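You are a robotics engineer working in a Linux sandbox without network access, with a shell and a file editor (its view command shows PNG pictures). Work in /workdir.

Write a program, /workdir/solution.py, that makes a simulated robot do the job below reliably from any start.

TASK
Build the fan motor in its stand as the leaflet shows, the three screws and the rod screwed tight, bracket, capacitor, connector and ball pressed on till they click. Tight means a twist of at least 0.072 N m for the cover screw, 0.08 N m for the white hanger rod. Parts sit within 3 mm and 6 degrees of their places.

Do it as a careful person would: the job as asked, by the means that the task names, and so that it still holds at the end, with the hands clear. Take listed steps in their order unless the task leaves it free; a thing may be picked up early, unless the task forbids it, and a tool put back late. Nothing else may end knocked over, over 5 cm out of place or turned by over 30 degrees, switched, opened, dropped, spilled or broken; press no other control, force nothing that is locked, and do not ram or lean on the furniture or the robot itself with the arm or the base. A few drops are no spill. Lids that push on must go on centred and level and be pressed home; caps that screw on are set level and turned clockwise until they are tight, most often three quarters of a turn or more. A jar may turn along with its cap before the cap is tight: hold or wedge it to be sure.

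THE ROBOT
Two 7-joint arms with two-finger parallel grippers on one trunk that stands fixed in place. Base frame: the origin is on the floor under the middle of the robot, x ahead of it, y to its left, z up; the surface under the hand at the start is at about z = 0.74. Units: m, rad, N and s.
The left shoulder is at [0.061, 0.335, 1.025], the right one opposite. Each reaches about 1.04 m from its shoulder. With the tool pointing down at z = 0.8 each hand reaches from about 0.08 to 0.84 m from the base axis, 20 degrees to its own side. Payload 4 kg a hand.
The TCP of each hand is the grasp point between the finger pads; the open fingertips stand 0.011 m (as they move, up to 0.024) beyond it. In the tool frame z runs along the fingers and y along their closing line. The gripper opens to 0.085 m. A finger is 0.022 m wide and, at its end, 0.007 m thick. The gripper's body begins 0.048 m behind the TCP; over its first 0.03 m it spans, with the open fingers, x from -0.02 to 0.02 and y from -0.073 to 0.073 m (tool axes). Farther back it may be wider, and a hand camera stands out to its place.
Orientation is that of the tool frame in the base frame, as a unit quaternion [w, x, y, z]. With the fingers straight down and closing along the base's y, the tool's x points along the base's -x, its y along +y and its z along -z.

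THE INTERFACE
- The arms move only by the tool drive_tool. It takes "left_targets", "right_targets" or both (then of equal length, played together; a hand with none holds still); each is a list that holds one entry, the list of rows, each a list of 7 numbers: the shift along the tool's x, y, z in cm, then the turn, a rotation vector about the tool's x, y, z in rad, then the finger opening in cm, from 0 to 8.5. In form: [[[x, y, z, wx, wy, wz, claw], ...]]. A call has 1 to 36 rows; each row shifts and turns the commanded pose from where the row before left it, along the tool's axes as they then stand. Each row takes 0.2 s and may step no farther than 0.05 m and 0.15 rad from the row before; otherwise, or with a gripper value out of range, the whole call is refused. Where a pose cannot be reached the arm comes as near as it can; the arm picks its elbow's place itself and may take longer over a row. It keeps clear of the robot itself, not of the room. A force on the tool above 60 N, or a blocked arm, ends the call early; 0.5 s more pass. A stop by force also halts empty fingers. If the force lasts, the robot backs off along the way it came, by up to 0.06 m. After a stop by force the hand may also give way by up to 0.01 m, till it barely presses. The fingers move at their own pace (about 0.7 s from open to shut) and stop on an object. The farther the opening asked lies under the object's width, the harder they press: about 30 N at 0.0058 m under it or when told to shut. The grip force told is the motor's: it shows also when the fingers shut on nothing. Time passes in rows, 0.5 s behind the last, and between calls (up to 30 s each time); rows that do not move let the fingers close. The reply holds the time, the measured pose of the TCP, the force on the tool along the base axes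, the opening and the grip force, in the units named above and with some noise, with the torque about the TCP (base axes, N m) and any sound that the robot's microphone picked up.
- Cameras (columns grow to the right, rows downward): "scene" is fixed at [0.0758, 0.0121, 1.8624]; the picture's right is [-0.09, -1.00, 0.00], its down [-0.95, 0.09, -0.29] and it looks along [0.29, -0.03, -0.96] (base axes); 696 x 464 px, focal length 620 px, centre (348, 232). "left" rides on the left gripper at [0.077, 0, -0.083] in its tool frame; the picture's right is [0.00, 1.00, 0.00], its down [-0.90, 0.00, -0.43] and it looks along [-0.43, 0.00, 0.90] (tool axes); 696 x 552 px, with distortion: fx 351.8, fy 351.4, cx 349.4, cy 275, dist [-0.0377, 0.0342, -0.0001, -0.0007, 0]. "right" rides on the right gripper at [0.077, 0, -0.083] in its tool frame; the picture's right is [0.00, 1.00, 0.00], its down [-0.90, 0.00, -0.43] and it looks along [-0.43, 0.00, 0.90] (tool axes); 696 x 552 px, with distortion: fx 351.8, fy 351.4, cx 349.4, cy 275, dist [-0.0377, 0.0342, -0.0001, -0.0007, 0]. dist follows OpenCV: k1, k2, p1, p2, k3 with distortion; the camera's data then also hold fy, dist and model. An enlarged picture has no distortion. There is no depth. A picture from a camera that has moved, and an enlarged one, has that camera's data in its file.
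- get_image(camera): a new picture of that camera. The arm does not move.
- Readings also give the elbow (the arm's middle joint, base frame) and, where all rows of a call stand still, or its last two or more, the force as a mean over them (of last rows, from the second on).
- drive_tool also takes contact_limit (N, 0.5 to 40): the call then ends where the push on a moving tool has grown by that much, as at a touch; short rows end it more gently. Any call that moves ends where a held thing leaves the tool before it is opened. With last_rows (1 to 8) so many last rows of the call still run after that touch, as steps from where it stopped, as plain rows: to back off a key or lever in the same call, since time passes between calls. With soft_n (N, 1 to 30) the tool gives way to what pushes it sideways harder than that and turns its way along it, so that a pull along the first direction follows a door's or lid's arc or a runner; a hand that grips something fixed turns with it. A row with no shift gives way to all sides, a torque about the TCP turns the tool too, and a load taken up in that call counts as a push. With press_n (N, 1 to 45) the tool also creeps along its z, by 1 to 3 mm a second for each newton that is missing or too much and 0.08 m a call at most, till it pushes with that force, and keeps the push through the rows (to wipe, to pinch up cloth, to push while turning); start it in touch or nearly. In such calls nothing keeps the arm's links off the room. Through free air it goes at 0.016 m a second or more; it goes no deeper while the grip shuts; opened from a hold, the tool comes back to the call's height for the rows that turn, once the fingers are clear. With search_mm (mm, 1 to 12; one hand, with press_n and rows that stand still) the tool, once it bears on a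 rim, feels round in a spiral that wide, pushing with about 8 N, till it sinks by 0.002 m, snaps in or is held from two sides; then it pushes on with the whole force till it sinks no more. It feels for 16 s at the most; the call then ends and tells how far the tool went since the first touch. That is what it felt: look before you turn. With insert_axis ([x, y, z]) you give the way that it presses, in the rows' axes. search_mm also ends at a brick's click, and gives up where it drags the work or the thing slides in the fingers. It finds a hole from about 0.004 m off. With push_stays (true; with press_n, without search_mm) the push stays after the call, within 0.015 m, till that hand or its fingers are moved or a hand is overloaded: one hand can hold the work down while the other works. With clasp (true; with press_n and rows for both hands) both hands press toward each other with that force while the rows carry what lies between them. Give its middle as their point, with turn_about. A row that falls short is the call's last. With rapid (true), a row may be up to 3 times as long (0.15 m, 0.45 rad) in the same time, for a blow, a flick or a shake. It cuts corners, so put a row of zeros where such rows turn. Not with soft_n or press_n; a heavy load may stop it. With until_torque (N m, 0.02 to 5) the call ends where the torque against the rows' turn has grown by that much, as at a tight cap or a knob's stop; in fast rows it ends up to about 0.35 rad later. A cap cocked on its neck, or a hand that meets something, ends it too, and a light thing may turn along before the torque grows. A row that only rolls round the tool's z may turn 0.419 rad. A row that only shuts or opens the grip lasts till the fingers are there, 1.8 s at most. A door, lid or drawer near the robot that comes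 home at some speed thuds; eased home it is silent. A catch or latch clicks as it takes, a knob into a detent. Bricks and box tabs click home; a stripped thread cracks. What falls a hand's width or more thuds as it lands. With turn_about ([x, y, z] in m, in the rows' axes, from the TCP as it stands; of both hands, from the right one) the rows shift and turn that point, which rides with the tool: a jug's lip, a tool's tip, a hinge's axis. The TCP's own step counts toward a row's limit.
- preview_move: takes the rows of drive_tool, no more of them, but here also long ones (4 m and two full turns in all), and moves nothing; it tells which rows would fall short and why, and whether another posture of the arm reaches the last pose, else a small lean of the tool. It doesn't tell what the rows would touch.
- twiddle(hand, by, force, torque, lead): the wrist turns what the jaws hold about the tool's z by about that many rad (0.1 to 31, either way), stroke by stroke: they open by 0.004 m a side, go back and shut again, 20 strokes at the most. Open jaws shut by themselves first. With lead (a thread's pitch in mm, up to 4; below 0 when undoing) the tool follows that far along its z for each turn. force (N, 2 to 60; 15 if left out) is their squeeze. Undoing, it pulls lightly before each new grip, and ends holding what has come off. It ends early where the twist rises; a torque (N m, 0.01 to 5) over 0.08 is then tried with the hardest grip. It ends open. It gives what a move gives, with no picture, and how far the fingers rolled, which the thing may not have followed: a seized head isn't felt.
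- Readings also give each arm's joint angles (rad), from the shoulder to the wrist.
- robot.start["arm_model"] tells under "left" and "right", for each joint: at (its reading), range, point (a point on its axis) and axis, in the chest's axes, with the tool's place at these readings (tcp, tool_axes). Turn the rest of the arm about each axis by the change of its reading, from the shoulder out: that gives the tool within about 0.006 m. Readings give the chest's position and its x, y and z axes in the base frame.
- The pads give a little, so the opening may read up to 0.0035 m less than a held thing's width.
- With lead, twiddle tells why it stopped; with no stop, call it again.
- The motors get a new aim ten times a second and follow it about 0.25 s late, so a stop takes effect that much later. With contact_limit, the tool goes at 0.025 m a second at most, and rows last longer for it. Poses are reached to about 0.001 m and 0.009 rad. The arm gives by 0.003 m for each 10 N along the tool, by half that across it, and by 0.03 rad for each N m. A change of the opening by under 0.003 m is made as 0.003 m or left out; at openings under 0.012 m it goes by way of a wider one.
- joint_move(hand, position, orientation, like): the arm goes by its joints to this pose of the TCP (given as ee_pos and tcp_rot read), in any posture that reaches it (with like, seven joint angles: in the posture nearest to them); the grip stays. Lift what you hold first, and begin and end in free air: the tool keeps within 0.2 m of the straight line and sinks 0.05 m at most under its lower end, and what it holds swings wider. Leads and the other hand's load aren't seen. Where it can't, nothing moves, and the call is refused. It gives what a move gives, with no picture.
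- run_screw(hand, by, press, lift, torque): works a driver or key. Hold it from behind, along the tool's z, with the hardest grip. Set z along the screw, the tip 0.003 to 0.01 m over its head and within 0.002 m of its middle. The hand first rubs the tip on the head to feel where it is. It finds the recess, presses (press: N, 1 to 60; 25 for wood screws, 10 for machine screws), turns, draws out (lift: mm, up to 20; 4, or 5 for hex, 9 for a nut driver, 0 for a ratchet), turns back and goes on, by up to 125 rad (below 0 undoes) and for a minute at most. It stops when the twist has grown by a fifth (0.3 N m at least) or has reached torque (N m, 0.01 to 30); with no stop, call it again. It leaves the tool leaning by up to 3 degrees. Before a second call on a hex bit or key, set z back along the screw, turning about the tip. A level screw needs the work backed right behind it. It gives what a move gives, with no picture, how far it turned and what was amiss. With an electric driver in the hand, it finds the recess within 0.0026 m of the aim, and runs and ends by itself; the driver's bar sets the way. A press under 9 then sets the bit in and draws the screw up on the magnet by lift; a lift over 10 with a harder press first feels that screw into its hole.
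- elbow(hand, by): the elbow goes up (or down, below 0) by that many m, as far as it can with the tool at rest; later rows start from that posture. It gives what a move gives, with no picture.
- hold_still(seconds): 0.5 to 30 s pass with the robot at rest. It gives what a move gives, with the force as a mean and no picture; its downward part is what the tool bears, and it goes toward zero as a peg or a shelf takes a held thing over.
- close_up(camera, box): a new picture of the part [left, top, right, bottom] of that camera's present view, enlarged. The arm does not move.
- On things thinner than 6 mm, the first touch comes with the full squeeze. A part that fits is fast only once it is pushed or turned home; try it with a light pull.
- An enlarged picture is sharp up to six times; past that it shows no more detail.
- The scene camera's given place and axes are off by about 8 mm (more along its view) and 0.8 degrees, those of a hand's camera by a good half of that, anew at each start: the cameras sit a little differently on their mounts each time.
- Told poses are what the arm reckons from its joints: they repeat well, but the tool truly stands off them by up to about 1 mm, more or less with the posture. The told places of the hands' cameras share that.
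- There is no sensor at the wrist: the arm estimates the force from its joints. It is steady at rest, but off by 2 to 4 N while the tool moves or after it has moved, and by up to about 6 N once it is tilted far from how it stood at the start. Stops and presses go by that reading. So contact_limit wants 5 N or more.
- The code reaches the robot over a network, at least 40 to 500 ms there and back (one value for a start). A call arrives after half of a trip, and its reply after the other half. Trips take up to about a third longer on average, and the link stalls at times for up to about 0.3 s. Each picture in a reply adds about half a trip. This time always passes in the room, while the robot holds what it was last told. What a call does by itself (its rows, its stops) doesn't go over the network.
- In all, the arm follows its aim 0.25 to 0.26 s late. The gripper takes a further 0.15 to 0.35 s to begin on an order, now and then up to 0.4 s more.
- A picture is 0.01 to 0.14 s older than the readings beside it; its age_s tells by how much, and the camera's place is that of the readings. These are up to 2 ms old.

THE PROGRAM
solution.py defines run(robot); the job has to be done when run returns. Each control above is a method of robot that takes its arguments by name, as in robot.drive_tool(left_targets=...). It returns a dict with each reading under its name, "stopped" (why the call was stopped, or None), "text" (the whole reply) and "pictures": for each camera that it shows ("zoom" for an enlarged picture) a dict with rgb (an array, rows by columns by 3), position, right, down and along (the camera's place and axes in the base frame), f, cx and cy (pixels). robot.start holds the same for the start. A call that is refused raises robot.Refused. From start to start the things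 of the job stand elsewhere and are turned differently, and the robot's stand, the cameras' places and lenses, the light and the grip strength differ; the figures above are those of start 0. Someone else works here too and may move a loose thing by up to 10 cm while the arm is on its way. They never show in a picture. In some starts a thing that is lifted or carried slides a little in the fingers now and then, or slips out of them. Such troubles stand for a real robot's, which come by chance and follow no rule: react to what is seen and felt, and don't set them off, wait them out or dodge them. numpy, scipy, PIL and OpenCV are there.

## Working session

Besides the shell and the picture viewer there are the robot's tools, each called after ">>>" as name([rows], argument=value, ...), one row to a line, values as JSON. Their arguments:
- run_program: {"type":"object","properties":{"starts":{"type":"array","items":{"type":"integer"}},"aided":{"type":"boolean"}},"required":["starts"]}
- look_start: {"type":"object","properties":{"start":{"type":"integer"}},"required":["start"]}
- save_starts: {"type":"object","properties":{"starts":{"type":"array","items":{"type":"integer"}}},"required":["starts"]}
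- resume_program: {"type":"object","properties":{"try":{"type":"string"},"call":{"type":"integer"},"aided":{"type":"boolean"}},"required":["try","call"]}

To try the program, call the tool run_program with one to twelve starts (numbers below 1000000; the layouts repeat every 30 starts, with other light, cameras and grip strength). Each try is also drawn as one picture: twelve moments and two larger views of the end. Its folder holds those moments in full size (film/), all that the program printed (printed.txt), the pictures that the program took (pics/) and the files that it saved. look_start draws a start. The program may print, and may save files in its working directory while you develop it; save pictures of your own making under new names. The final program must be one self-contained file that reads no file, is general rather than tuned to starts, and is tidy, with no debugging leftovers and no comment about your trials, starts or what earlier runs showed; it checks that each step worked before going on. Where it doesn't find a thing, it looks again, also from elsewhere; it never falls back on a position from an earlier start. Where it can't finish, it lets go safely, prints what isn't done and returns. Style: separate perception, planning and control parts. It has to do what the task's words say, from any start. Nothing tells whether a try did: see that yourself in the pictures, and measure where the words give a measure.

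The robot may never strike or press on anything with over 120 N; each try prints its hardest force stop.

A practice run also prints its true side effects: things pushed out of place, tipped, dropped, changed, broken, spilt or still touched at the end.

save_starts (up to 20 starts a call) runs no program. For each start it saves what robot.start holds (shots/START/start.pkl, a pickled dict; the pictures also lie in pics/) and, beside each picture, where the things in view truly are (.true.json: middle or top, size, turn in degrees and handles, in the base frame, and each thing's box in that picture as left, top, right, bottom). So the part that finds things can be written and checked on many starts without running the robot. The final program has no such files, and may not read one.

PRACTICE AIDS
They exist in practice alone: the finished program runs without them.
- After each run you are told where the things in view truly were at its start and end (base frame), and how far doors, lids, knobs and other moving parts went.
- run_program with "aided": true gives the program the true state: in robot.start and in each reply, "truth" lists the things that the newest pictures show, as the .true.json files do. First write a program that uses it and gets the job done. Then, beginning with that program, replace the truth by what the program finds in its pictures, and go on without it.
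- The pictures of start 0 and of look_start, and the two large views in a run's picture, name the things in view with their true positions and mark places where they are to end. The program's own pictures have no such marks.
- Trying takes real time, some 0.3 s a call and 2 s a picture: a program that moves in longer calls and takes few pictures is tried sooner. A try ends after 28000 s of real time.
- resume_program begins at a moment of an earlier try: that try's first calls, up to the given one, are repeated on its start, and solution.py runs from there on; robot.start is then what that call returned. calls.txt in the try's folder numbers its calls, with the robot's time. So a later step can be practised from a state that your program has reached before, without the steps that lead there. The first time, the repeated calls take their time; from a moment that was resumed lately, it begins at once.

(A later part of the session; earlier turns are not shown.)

```bash
cd /workdir && W=200 dev/lg 031_start2 0 2000 "spotted\|elbow" | grep -A32 "ball cpu"
```

```text
1107 2667 ===== ball cpu 95 22:32
1113 2677 examined right ball q 0.58 (640.0 -288.5 759.1) yaw 0.0 moved (0.7 -0.4 0.0) truth d(0.0 -0.5 0.1) t0 y11.0
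1113 2677 grasp work right in footing (-3.0 0 29.0) lean 10 tilt 10 roll -5 open 60.80
1117 2683 hover (0.3 -0.9 0.0) edge 0.84
1118 2687 sank right left 0.00 at (636.5 -289.0 777.4)
1120 2691 picked opening 45.90 in hand (-1.7 0 29.6) grip 38.00
1131 2720 regard ball shift (2.4 0.4 2.3) turn 0 edges [0.21, 0.61] spot (0.1 -1.2 -0.1) (-0.9 -0.1 -0.2) q 0.44 eye 155 truth d(2.3 0.7 -1.5) t0 y32.0
1131 2720 remeasured rod (-0.2 0.0 0.0) yaw 0.9 edges [0.23]
1135 2728 sank right left 12.50 at (559.9 104.9 983.0)
1135 2728 over seat 4.50
1136 2731 !! drive_tool ['heard: snap']
1137 2732 pushed 20 0.00 0.00 (561.3 104.9 974.6)
1139 2736 MISSED aim right (561.3 104.9 1004.6) (-0.6 -0.3 -6.5) [ 0.7 0.8 0. 0.8 0.1 1.4 -0.4]
1152 2762 sank left left 0.00 at (567.2 105.7 992.6)
1153 2764 gauged -6.00
1153 2764 PRINT ball: the ball is not on its seat
1166 2794 recognised 0 of 1 
1188 2832 recognised 0 of 1 
1238 2916 recognised 0 of 1 
1288 3002 recognised 0 of 1 
1318 3065 recognised 0 of 1 
1318 3065 PRINT ball: no ball is to be found
1369 3151 recognised 0 of 1 
1398 3211 recognised 0 of 1 
1398 3211 PRINT ball: no ball is to be found
1449 3299 recognised 0 of 1 
1478 3358 recognised 0 of 1 
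1478 3358 PRINT ball: no ball is to be found
1529 3445 recognised 0 of 1 
1558 3504 recognised 0 of 1 
1558 3504 PRINT ball: no ball is to be found
1609 3591 recognised 0 of 1 
1638 3651 recognised 0 of 1 
```

```bash
cd /workdir && wc -l src/*.py && cat src/a_math.py src/b_solids.py src/c_parts.py
```

```text
   123 src/a_math.py
   206 src/b_solids.py
   166 src/c_parts.py
   443 src/d_perception.py
   541 src/e_planning.py
   174 src/f_control.py
   640 src/g_job.py
  2293 total
import contextlib
import copy
import functools
import itertools
from collections import namedtuple

import cv2
import numpy as np
from scipy import ndimage
from scipy.optimize import least_squares
from scipy.spatial.transform import Rotation

MM = 0.001
DEG = np.pi / 180
X, Y, Z = np.eye(3)


# ======================================================================================
# Geometry
# ======================================================================================

def length(v):
    return np.sqrt(np.einsum('...i,...i', v, v))


def largest(v):
    return np.maximum(np.maximum(v[..., 0], v[..., 1]), v[..., 2])


def unit(v):
    return v / np.maximum(length(v), 1e-12)[..., None]


def turn(vector):
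    """Rotation matrix of a rotation vector."""
    return cv2.Rodrigues(np.asarray(vector, float))[0]


def turn_vector(matrix):
    return Rotation.from_matrix(matrix).as_rotvec()


def orthonormal(matrix):
    left, _, right = np.linalg.svd(matrix)
    return left @ right


def wrap(angle, period=2 * np.pi):
    return (angle + period / 2) % period - period / 2


def heading(angle):
    return np.array([np.cos(angle), np.sin(angle), 0.0])


def bearing_of(v):
    return np.arctan2(v[1], v[0])


def angle_between(a, b):
    return np.arccos(np.clip(unit(a) @ unit(b), -1, 1))


def swing(a, b):
    """The smallest rotation that takes direction a to direction b."""
    axis = np.cross(a, b)
    if length(axis) < 1e-9:
        axis = np.cross(a, X if abs(a[0]) < 0.9 else Y)
    return turn(unit(axis) * angle_between(a, b))


class Pose:
    """A rigid transform."""

    def __init__(self, p=(0, 0, 0), R=None):
        self.p = np.array(p, float)
        self.R = np.eye(3) if R is None else np.array(R, float)

    def __matmul__(self, other):
        if isinstance(other, Pose):
            return Pose(self.p + self.R @ other.p, self.R @ other.R)
        return np.asarray(other) @ self.R.T + self.p

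    def inv(self):
        return Pose(-self.R.T @ self.p, self.R.T)

    def shifted(self, step):
        return Pose(self.p + step, self.R)

    def turned(self, R, about):
        return Pose(about + R @ (self.p - about), R @ self.R)

    @property
    def axis(self):
        return self.R[:, 2]

    @property
    def tilt(self):
        return angle_between(self.axis, Z)

    @property
    def yaw(self):
        return bearing_of((swing(self.axis, Z) @ self.R)[:, 0])


def upright(p, yaw=0.0):
    return Pose(p, turn(Z * yaw))


def pointing_down(p, bearing):
    """Tool pose with the fingers straight down and the camera on the side of the bearing."""
    return Pose(p, turn(Z * bearing) @ np.diag([1.0, -1.0, -1.0]))


def leaning(tool, towards, angle, about):
    """The tool leant over about a point, so that its wrist comes towards a bearing."""
    return tool.turned(turn(heading(towards + np.pi / 2) * angle), about)


def lean_and_bearing(tool):
    """Splits a tool's orientation into its lean from straight down and its bearing."""
    lean = swing(-Z, tool.axis)
    return turn_vector(lean), bearing_of((lean.T @ tool.R)[:, 0])


# ======================================================================================
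# Shapes: solids to keep clear of, edges and colours to look for (figures in mm)
# ======================================================================================

class Turned:
    """A solid of revolution about its z axis, given by its outline as (radius, height)."""

    CELL = 0.25 * MM
    STRIDES = (np.cumsum(np.minimum(0.3 * 1.35 ** np.arange(45), 6)) + 0.5) * MM

    def __init__(self, *outline, spacing=5):
        outline = np.array(outline, float) * MM
        self.low, self.high = np.array([0, outline[:, 1].min() - 2 * MM]), outline.max(0)
        cells = (outline - self.low) / self.CELL
        inside = np.zeros(cells.max(0).astype(int)[::-1] + 9, np.uint8)
        cv2.fillPoly(inside, [np.round(cells).astype(np.int32)], 1)
        self.table = (ndimage.distance_transform_edt(1 - inside) - ndimage.distance_transform_edt(inside)).T
        self.table = (self.table + inside.T) * self.CELL
        self.skin = np.vstack([ring_points(r, z, spacing * MM) for r, z in along(outline, spacing * MM)])
        self.box = Block(*np.array([[-self.high[0], self.high[0]]] * 2 + [[self.low[1], self.high[1]]]) / MM, spacing=500)

    def distance(self, points):
        cells = np.stack([np.hypot(points[..., 0], points[..., 1]), points[..., 2] - self.low[1]], -1) / self.CELL
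        near = np.clip(np.round(cells), 0, np.array(self.table.shape) - 1).astype(int)
        beyond = np.maximum(np.abs(cells - near) - 0.5, 0) * self.CELL
        here = self.table[near[..., 0], near[..., 1]]
        return np.where(here > 0, np.hypot(here, length(beyond)), here)

    def crossed(self, starts, directions, ends):
        """Which of the rays pass through it before they end."""
        enters, leaves = self.box.passage(starts, directions)
        ray, stride = np.nonzero((self.STRIDES > enters[:, None]) & (self.STRIDES < np.minimum(leaves, ends)[:, None]))
        inside = self.distance(starts[ray] + directions[ray] * self.STRIDES[stride, None]) < -0.2 * MM
        return np.bincount(ray[inside], minlength=len(starts)) > 0


class Block:
    """A box, given by its spans along x, y and z."""

    def __init__(self, *spans, at=Pose(), spacing=5):
        spans = np.sort(np.array(spans, float)) * MM
        self.inverse, self.half = at.inv().shifted(-spans.mean(1)), np.ptp(spans, axis=1) / 2
        counts = np.ceil(2 * self.half / (spacing * MM)).astype(int) + 1
        cells = np.stack(np.meshgrid(*(np.linspace(-1, 1, n) for n in counts)), -1).reshape(-1, 3)
        self.skin = at @ (spans.mean(1) + self.half * cells[np.abs(cells).max(1) == 1])

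    def distance(self, points):
        out = np.abs(self.inverse @ points) - self.half
        return length(np.maximum(out, 0)) + np.minimum(largest(out), 0)

    def passage(self, starts, directions, inset=0.0):
        """How far along each ray it enters and leaves."""
        pace = 1 / (directions @ self.inverse.R.T + 1e-12)
        middle, half = -(self.inverse @ starts) * pace, (self.half - inset) * np.abs(pace)
        return largest(middle - half), -largest(-middle - half)

    def crossed(self, starts, directions, ends):
        enters, leaves = self.passage(starts, directions, 0.45 * MM)
        return np.maximum(enters, 0.8 * MM) < np.minimum(leaves, ends)


def tube(bore, radius, bottom, top):
    return Turned((bore, bottom), (radius, bottom), (radius, top), (bore, top))


def along(corners, spacing):
    """Points along a polyline."""
    return np.vstack([np.linspace(a, b, int(length(b - a) / spacing) + 2)
                      for a, b in zip(corners[:-1], corners[1:])])


def ring_points(radius, height, spacing):
    count = int(max(8, 2 * np.pi * radius / spacing))
    angles = (np.arange(count) + 0.5) * 2 * np.pi / count
    return np.c_[radius * np.cos(angles), radius * np.sin(angles), np.full(count, height)]


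def circle(radius, height, x=0, y=0):
    """An edge, as rows of point and direction."""
    points = ring_points(radius * MM, height * MM, np.sqrt(radius) * 0.4 * MM)
    return np.c_[points + np.array([x, y, 0]) * MM, unit(np.cross(Z, points))]


def segment(start, end):
    start, end = np.array(start) * MM, np.array(end) * MM
    points = np.linspace(start, end, int(2.5 * np.sqrt(length(end - start) / MM)) + 2)[1:-1]
    return np.c_[points, np.tile(unit(end - start), (len(points), 1))]


def frame(xs, ys, height):
    corners = [(xs[0], ys[0], height), (xs[1], ys[0], height), (xs[1], ys[1], height), (xs[0], ys[1], height)]
    return np.vstack([segment(corners[k - 1], corners[k]) for k in range(4)])


def box_edges(half_x, half_y, bottom, top):
    posts = [segment((i * half_x, j * half_y, bottom), (i * half_x, j * half_y, top)) for i in (-1, 1) for j in (-1, 1)]
    return np.vstack([frame((-half_x, half_x), (-half_y, half_y), z) for z in (bottom, top)] + posts)


def thrice(edges):
    """Edges repeated at the three ears."""
    return np.vstack([(edges.reshape(-1, 3) @ turn(Z * angle).T).reshape(-1, 6) for angle in EAR_ANGLES])


def band(height, *radii):
    return np.vstack([ring_points(r * MM, height * MM, r * MM * 0.4) for r in radii])


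def spots(xs, ys, zs):
    return np.array(list(itertools.product(xs, ys, zs)), float) * MM


class Shape:
    """What a thing is like. Paints are (colour, whether it shows, where); limbs are the round
    walls (radius, height, radius, height) whose outline depends on where they are seen from."""

    def __init__(self, name, solids, edges=(), limbs=(), paints=(), turns=0, lies=(Pose(),), leans=0, cues=(1, 0.5)):
        self.name, self.solids, self.limbs, self.paints = name, solids, limbs, paints
        self.edges = np.vstack([np.zeros((0, 6)), *edges])
        self.turns = turns      # how often it looks the same in a full turn; 0 for a round thing
        self.lies = lies        # how it may rest on a level top at height 0
        self.leans = leans * DEG    # how it typically leans when it has not come to rest flat
        self.cues = cues        # how much its edges and its paints count in telling it
        self.skin = np.vstack([solid.skin for solid in solids])
        self.middle = np.array([0, 0, (self.skin[:, 2].min() + self.skin[:, 2].max()) / 2])
        self.size = length(self.skin - self.middle).max()

    def distance(self, points):
        return np.min([solid.distance(points) for solid in self.solids], axis=0)

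    def hides(self, points, eye):
        """Which of the points this shape hides from the eye."""
        directions, ends = unit(eye - points), length(eye - points) - 40 * MM
        if not np.any(length(np.cross(self.middle - points, directions)) < self.size):
            return np.zeros(len(points), bool)
        return np.any([solid.crossed(points, directions, ends) for solid in self.solids], axis=0)

    def coat(self, pose):
        """The paints by which it is known in a pose. A thing that has fallen over shows its first colour along
        its axis, and none of that round its outline."""
        if len(self.lies) == 1 or pose.tilt < 1:
            return self.paints
        side, top = unit(np.cross(pose.R[2], Z)), 2 * self.middle[2]
        heights = np.linspace(0.1, 0.9, 6) * top
        halves = np.outer([np.abs(self.skin[np.abs(self.skin[:, 2] - z) < 3 * MM] @ side).max() for z in heights], side)
        axis, colour = np.outer(heights, Z), self.paints[0][0]
        return [(colour, True, np.vstack([axis - 0.4 * halves, axis + 0.4 * halves])),
                (colour, False, np.vstack([axis + k * (halves + 3 * MM * side) for k in (-1, 1)])),
                (colour, False, np.array([-4 * MM * Z, (top + 4 * MM) * Z]))]

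    def detail(self, point, radius):
        """The same shape with only the edges near a point."""
        shape = copy.copy(self)
        shape.edges, shape.limbs = self.edges[length(self.edges[:, :3] - point) < radius], ()
        return shape

    def outline(self, eye):
        """The edges that can be seen from the eye."""
        edges = [self.edges]
        for r0, z0, r1, z1 in self.limbs:
            facing = (r0 * MM + (r1 - r0) / (z1 - z0) * (eye[2] - z0 * MM)) / max(np.hypot(*eye[:2]), MM)
            if abs(facing) < 0.8:
                for angle in bearing_of(eye) + np.arccos(facing) * np.array([-1, 1]):
                    edges.append(segment(heading(angle) * r0 + Z * z0, heading(angle) * r1 + Z * z1))
        edges = np.vstack(edges)
        end_on = np.abs(np.sum(unit(eye - edges[:, :3]) * edges[:, 3:], axis=1)) > 0.96
        return edges[~end_on & ~self.hides(edges[:, :3], eye)]


class Thing:
    """A shape at a place."""

    def __init__(self, shape, pose, quality=1.0):
        self.shape, self.pose, self.quality = shape, pose, quality
        self.middle = pose @ shape.middle

    def skin(self):
        return self.pose @ self.shape.skin

    def distance(self, points):
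        return self.shape.distance(self.pose.inv() @ points)

    def hides(self, points, eye):
        inverse = self.pose.inv()
        return self.shape.hides(inverse @ points, inverse @ eye)

    def lie(self):
        """The way to rest that it is nearest to."""
        if self.shape.turns:
            return max(self.shape.lies, key=lambda lie: lie.R[2] @ self.pose.R[2])
        return min(self.shape.lies, key=lambda lie: abs(lie.tilt - self.pose.tilt))

    @property
    def fallen(self):
        return self.lie.tilt > 0.1

    @property
    def footing(self):
        """The frame in which it rests in that way: on the floor, if it does not lean."""
        up = self.pose.R[2]
        spin = 0 if self.shape.turns or not self.fallen else bearing_of(up) - bearing_of(self.lie.R[2])
        return self.pose @ upright((0, 0, 0), spin) @ self.lie.inv()


EAR_ANGLES = np.array([0, 120, 240]) * DEG
EAR_RADIUS = 78 * MM
BENCH_TOP = 0.74            # roughly; the stand is felt for the true heights
PLATE_HEIGHT, BOARD_HEIGHT, RIM_HEIGHT = 12 * MM, 8 * MM, 41 * MM


def ears(bottom, top):
    return [Block((66, 86.4), (-8, 8), (bottom, top), at=upright((0, 0, 0), angle)) for angle in EAR_ANGLES]


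def ear_edges(hole, height):
    sides = [segment((68, y, height), (82, y, height)) for y in (-8, 8)]
    return thrice(np.vstack([circle(hole, height, x=78)] + sides))


def lying(axis, angle, height, middle):
    """A way to rest: turned over about an axis, with its middle (mm up its own z) at that height."""
    R = turn(axis * angle * DEG)
    return Pose((height * Z - R @ Z * middle) * MM, R)


def pocket(near, far, half):
    walls = [((-half - 2, half + 2), (y, y + 2 * np.sign(y - other))) for y, other in ((near, far), (far, near))]
    walls += [((x, x + 2 * np.sign(x)), (near, far)) for x in (-half, half)]
    return [Block(xs, ys, (0, 9)) for xs, ys in walls]


LOWER_COVER = Shape(
    'lower cover',
    [Turned((0, -29), (68, -29), (68, 0), (63.1, 0), (63.1, -7), (55, -7), (44, -24), (22, -24), (22, -16),
            (18.7, -16), (18.7, -24), (0, -24)), Block((-95, 95), (-95, 95), (-41, -29))] + ears(-29, 0),
    edges=[circle(68, 0), circle(63.1, 0), ear_edges(2.06, 0)],
    paints=[('light', True, band(0, 65.5)), ('light', True, band(-24, 10, 33)), ('light', False, band(-29, 92))],
    turns=3, lies=[Pose(Z * RIM_HEIGHT)])

BEARING = Shape(
    'bearing', [tube(7.5, 17.5, 0, 11)],
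    edges=[circle(14.85, 11), circle(10.3, 11)],
    paints=[('blue', True, band(11, 12.7)), ('blue', False, band(11, 5, 20))], leans=20)

RING = Shape(
    'rotor ring', [tube(51, 62, 0, 14)],
    edges=[circle(61.5, 13.8), circle(51.1, 13.8)],
    paints=[('pale', True, band(14, 56.5)), ('pale', False, band(14, 25, 42))])

STATOR = Shape(
    'stator', [Turned((0, 0), (7.4, 0), (7.4, 8), (50, 8), (50, 26.4), (45, 30), (10, 30), (10, 33), (7.4, 33),
                      (7.4, 101), (6, 104), (0, 104))],
    edges=[circle(49.7, 26.4), circle(18, 30.4), circle(6, 104)], limbs=[(7.4, 36, 7.4, 100)],
    paints=[('copper', True, band(29, 24, 39)), ('copper', False, band(29, 14, 58)), ('pale', True, band(30, 14))],
    leans=29)

SPACER = Shape(
    'spacer', [tube(7.5, 10.8, 0, 10)],
    edges=[circle(10.55, 9.8), circle(7.75, 9.8), circle(10.7, 0.4)], limbs=[(10.75, 0.5, 10.75, 9.5)],
    paints=[('brass', True, band(10, 9.2)), ('brass', False, band(5, 17))],
    lies=[Pose(), lying(Y, 90, 10.8, 5)], leans=30)

UPPER_COVER = Shape(
    'upper cover', [Turned((11.3, 0), (67.7, 0), (67.7, 10.2), (62, 13.5), (46, 19.6), (22.5, 24), (22.5, 36.6),
                           (11.3, 36.6))] + ears(0, 10.3),
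    edges=[circle(67.45, 10.2), circle(45.8, 19.6), circle(39.8, 20.6), circle(11.3, 36.6), ear_edges(2.7, 10.3)],
    paints=[('pale', True, band(16, 55, 32)), ('brass', True, band(20, 43)), ('pale', False, band(10, 80))],
    turns=3)

SCREW = Shape(
    'screw', [Turned((0, 0), (1.9, 0), (2.3, 0.6), (2.3, 15), (4.4, 15), (4.4, 18.2), (3.6, 20), (0, 20))],
    edges=[circle(4.35, 15), circle(3.6, 20), circle(1.9, 0)], limbs=[(2.3, 1, 2.3, 15), (4.35, 15, 4.35, 18.4)],
    paints=[('steel', True, spots([0], [0], [2, 5, 8, 11, 14])), ('steel', True, band(17.5, 1.5)),
            ('steel', False, band(8, 8))],
    lies=[lying(Y, 81, 3.3, 10), Pose()], cues=(0.35, 2.5))

COLLAR = Shape(
    'collar', [tube(7.8, 10.8, 0, 18)],
    edges=[circle(10.65, 17.8), circle(8.1, 17.8), circle(10.7, 0.4)], limbs=[(10.75, 0.5, 10.75, 17.5)],
    paints=[('black', True, band(18, 9.2)), ('black', False, band(9, 19))],
    lies=[Pose(), lying(Y, 90, 10.8, 9)])

BRACKET = Shape(
    'bracket', [Block((-20, 20), (-38, 38), (0, 3)), tube(7.5, 11, 0, 14)] + pocket(17, 35, 17.6)
    + pocket(-17.5, -35, 14.6),
    edges=[circle(10.8, 14), circle(8.05, 14), frame((-19.7, 19.7), (-38, 38), 3.4), frame((-17.6, 17.6), (17, 35), 9),
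           frame((-14.6, 14.6), (-35, -17.5), 9)],
    paints=[('lime', True, spots([-15, 15], [-10, 0, 10], [3])), ('lime', True, spots([-8, 8], [-26, 26], [3])),
            ('lime', False, band(3, 48))],
    turns=1)

CAPACITOR = Shape(
    'capacitor', [Block((-17, 17), (-8, 8), (0, 26))],
    edges=[box_edges(16.8, 7.8, 0.3, 25.6)],
    paints=[('black', True, spots([-15, 0, 15], [-6, 6], [2, 24])), ('black', False, spots([-25], [0], [8, 13, 18])),
            ('black', False, spots([25], [0], [8, 13, 18]))],
    turns=2, lies=[Pose(), lying(X, 90, 8, 13)], leans=20)

CONNECTOR = Shape(
    'connector', [Block((-14, 14), (-8, 8), (0, 18))],
    edges=[box_edges(13.8, 7.8, 0.3, 17.6)] + [circle(2.2, 18, x, y) for x in (-9, 0, 9) for y in (-4, 4)],
    paints=[('blue', True, spots([-12.5, -4.5, 4.5, 12.5], [-5, 0, 5], [18])), ('blue', False, band(9, 24))],
    turns=2, lies=[Pose(), lying(X, 90, 8, 9)])

ROD = Shape(
    'rod', [Turned((7.5, 0), (14, 0), (14, 30), (10.9, 30), (10.9, 100), (9, 100), (9, 117), (7.9, 118), (0, 118),
                   (0, 25), (7.5, 25))],
    edges=[circle(7.9, 118), circle(10.9, 100), circle(14, 30), circle(14, 0)],
    limbs=[(10.9, 30, 10.9, 100), (14, 0, 14, 30)],
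    paints=[('grey', True, band(height, radius)) for height, radius in ((118, 5), (60, 8), (10, 11))]
    + [('grey', False, np.vstack([band(118, 22), band(0, 28)]))],
    lies=[Pose(), lying(Y, 92.5, 12.7, 59)])

BELL = Shape(
    'bell', [Turned((53, 0), (55, 0), (55, 8), (48.9, 43.6), (40, 52), (16, 56), (16, 70), (11.1, 70), (11.1, 52),
                    (46, 43))],
    edges=[circle(15.9, 70), circle(11.25, 70), circle(55, 0.5)], limbs=[(55, 8, 48.9, 43.6)],
    paints=[('pale', True, band(52, 25, 40)), ('pale', False, band(0, 75)), ('pale', False, band(70, 6))])

BALL = Shape(
    'ball', [Turned((9.2, 0), (17, 0), (23.4, 12), (23.4, 22), (9.2, 22))],
    edges=[circle(23.4, 22), circle(9.2, 22)],
    paints=[('black', True, band(22, 13, 20)), ('black', False, band(15, 32))])

STRIP = Shape(
    'screw strip', [Block((-12, 12), (-50, 50), (0, 7))],
    edges=[frame((-12, 12), (-50, 50), 7)] + [circle(2.8, 7, y=y) for y in (-35, 0, 35)],
    paints=[('brown', True, spots([-7, 7], ys, [7])) for ys in ([-47, -42], [42, 47])]
    + [('brown', False, spots([-20, 20], [-30, 0, 30], [0]))],
    turns=2)

DRIVER = Shape(
    'screwdriver', [Turned((0, -101), (2.7, -99), (2.7, 0), (12.5, 3), (12, 24), (16.3, 55), (17, 92), (10, 102), (0, 103)),
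                    Block((2, 21), (-21, 21), (-76, -67)), Block((2, 21), (-21, 21), (50, 75))],
    edges=[circle(12, 24), circle(17, 80)], limbs=[(2.7, -90, 2.7, 0), (12.5, 4, 12, 24), (12, 24, 16.3, 55), (16.3, 55, 17, 90)],
    paints=[('brass', True, spots([0], [-5, 5], [8, 16, 96])), ('black', True, spots([0], [-7, 7], [40, 55, 70]))],
    lies=[lying(Y, 88, 20, 0)])

# The leaflet stands behind the motor, and a wall runs along the right end of the bench.
LEAFLET_PLACE, WALL_DISTANCE = Pose([0.195, 0.078, -RIM_HEIGHT]), 0.637
LEAFLET = Shape('leaflet', [Block((0, 60), (-215, 215), (0, 300), at=Pose(R=turn(Y * 25 * DEG)), spacing=20)])

FULL_OPENING = 85 * MM
CAMERA_ON_TOOL = Pose([0.077, 0, -0.083], np.array([[0, 1, 0], [-0.9028, 0, -0.43], [-0.43, 0, 0.9028]]).T)
WRIST = Turned((0, -360), (48, -360), (48, -76), (0, -76), spacing=25)
HAND_CAMERA = Block((30, 105), (-25, 25), (-125, -68), spacing=14)


def finger_length(opening):
    """How far the fingertips stand beyond the TCP."""
    return np.interp(opening / MM, [0, 14, 20, 30, 40, 55, 70, 85], [23.8, 24.1, 24, 23.4, 22.4, 19.9, 16.1, 11]) * MM


@functools.lru_cache(None)
def gripper_shape(opening_mm):
    half, tip = opening_mm / 2, finger_length(opening_mm * MM) / MM
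    span = max(64, half + 31)
    solids = [WRIST, HAND_CAMERA, Block((-20, 20), (-span, span), (-76, -48), spacing=14)]
    for side in (-1, 1):
        solids += [Block((-11, 11), (side * half, side * (half + 7.5)), (tip - 9, tip), spacing=3),
                   Block((-11, 11), (side * half, side * (half + 14.5)), (tip - 35, tip - 9), spacing=5.5),
                   Block((-20, 20), (side * (half + 6), side * (half + 31)), (tip - 58, tip - 35), spacing=10),
                   Block((-20, 20), (side * (half + 6), side * span), (-48, tip - 58), spacing=14)]
    return Shape('gripper', solids)


def gripper(tool, opening):
    return Thing(gripper_shape(round(opening / MM)), tool)
```

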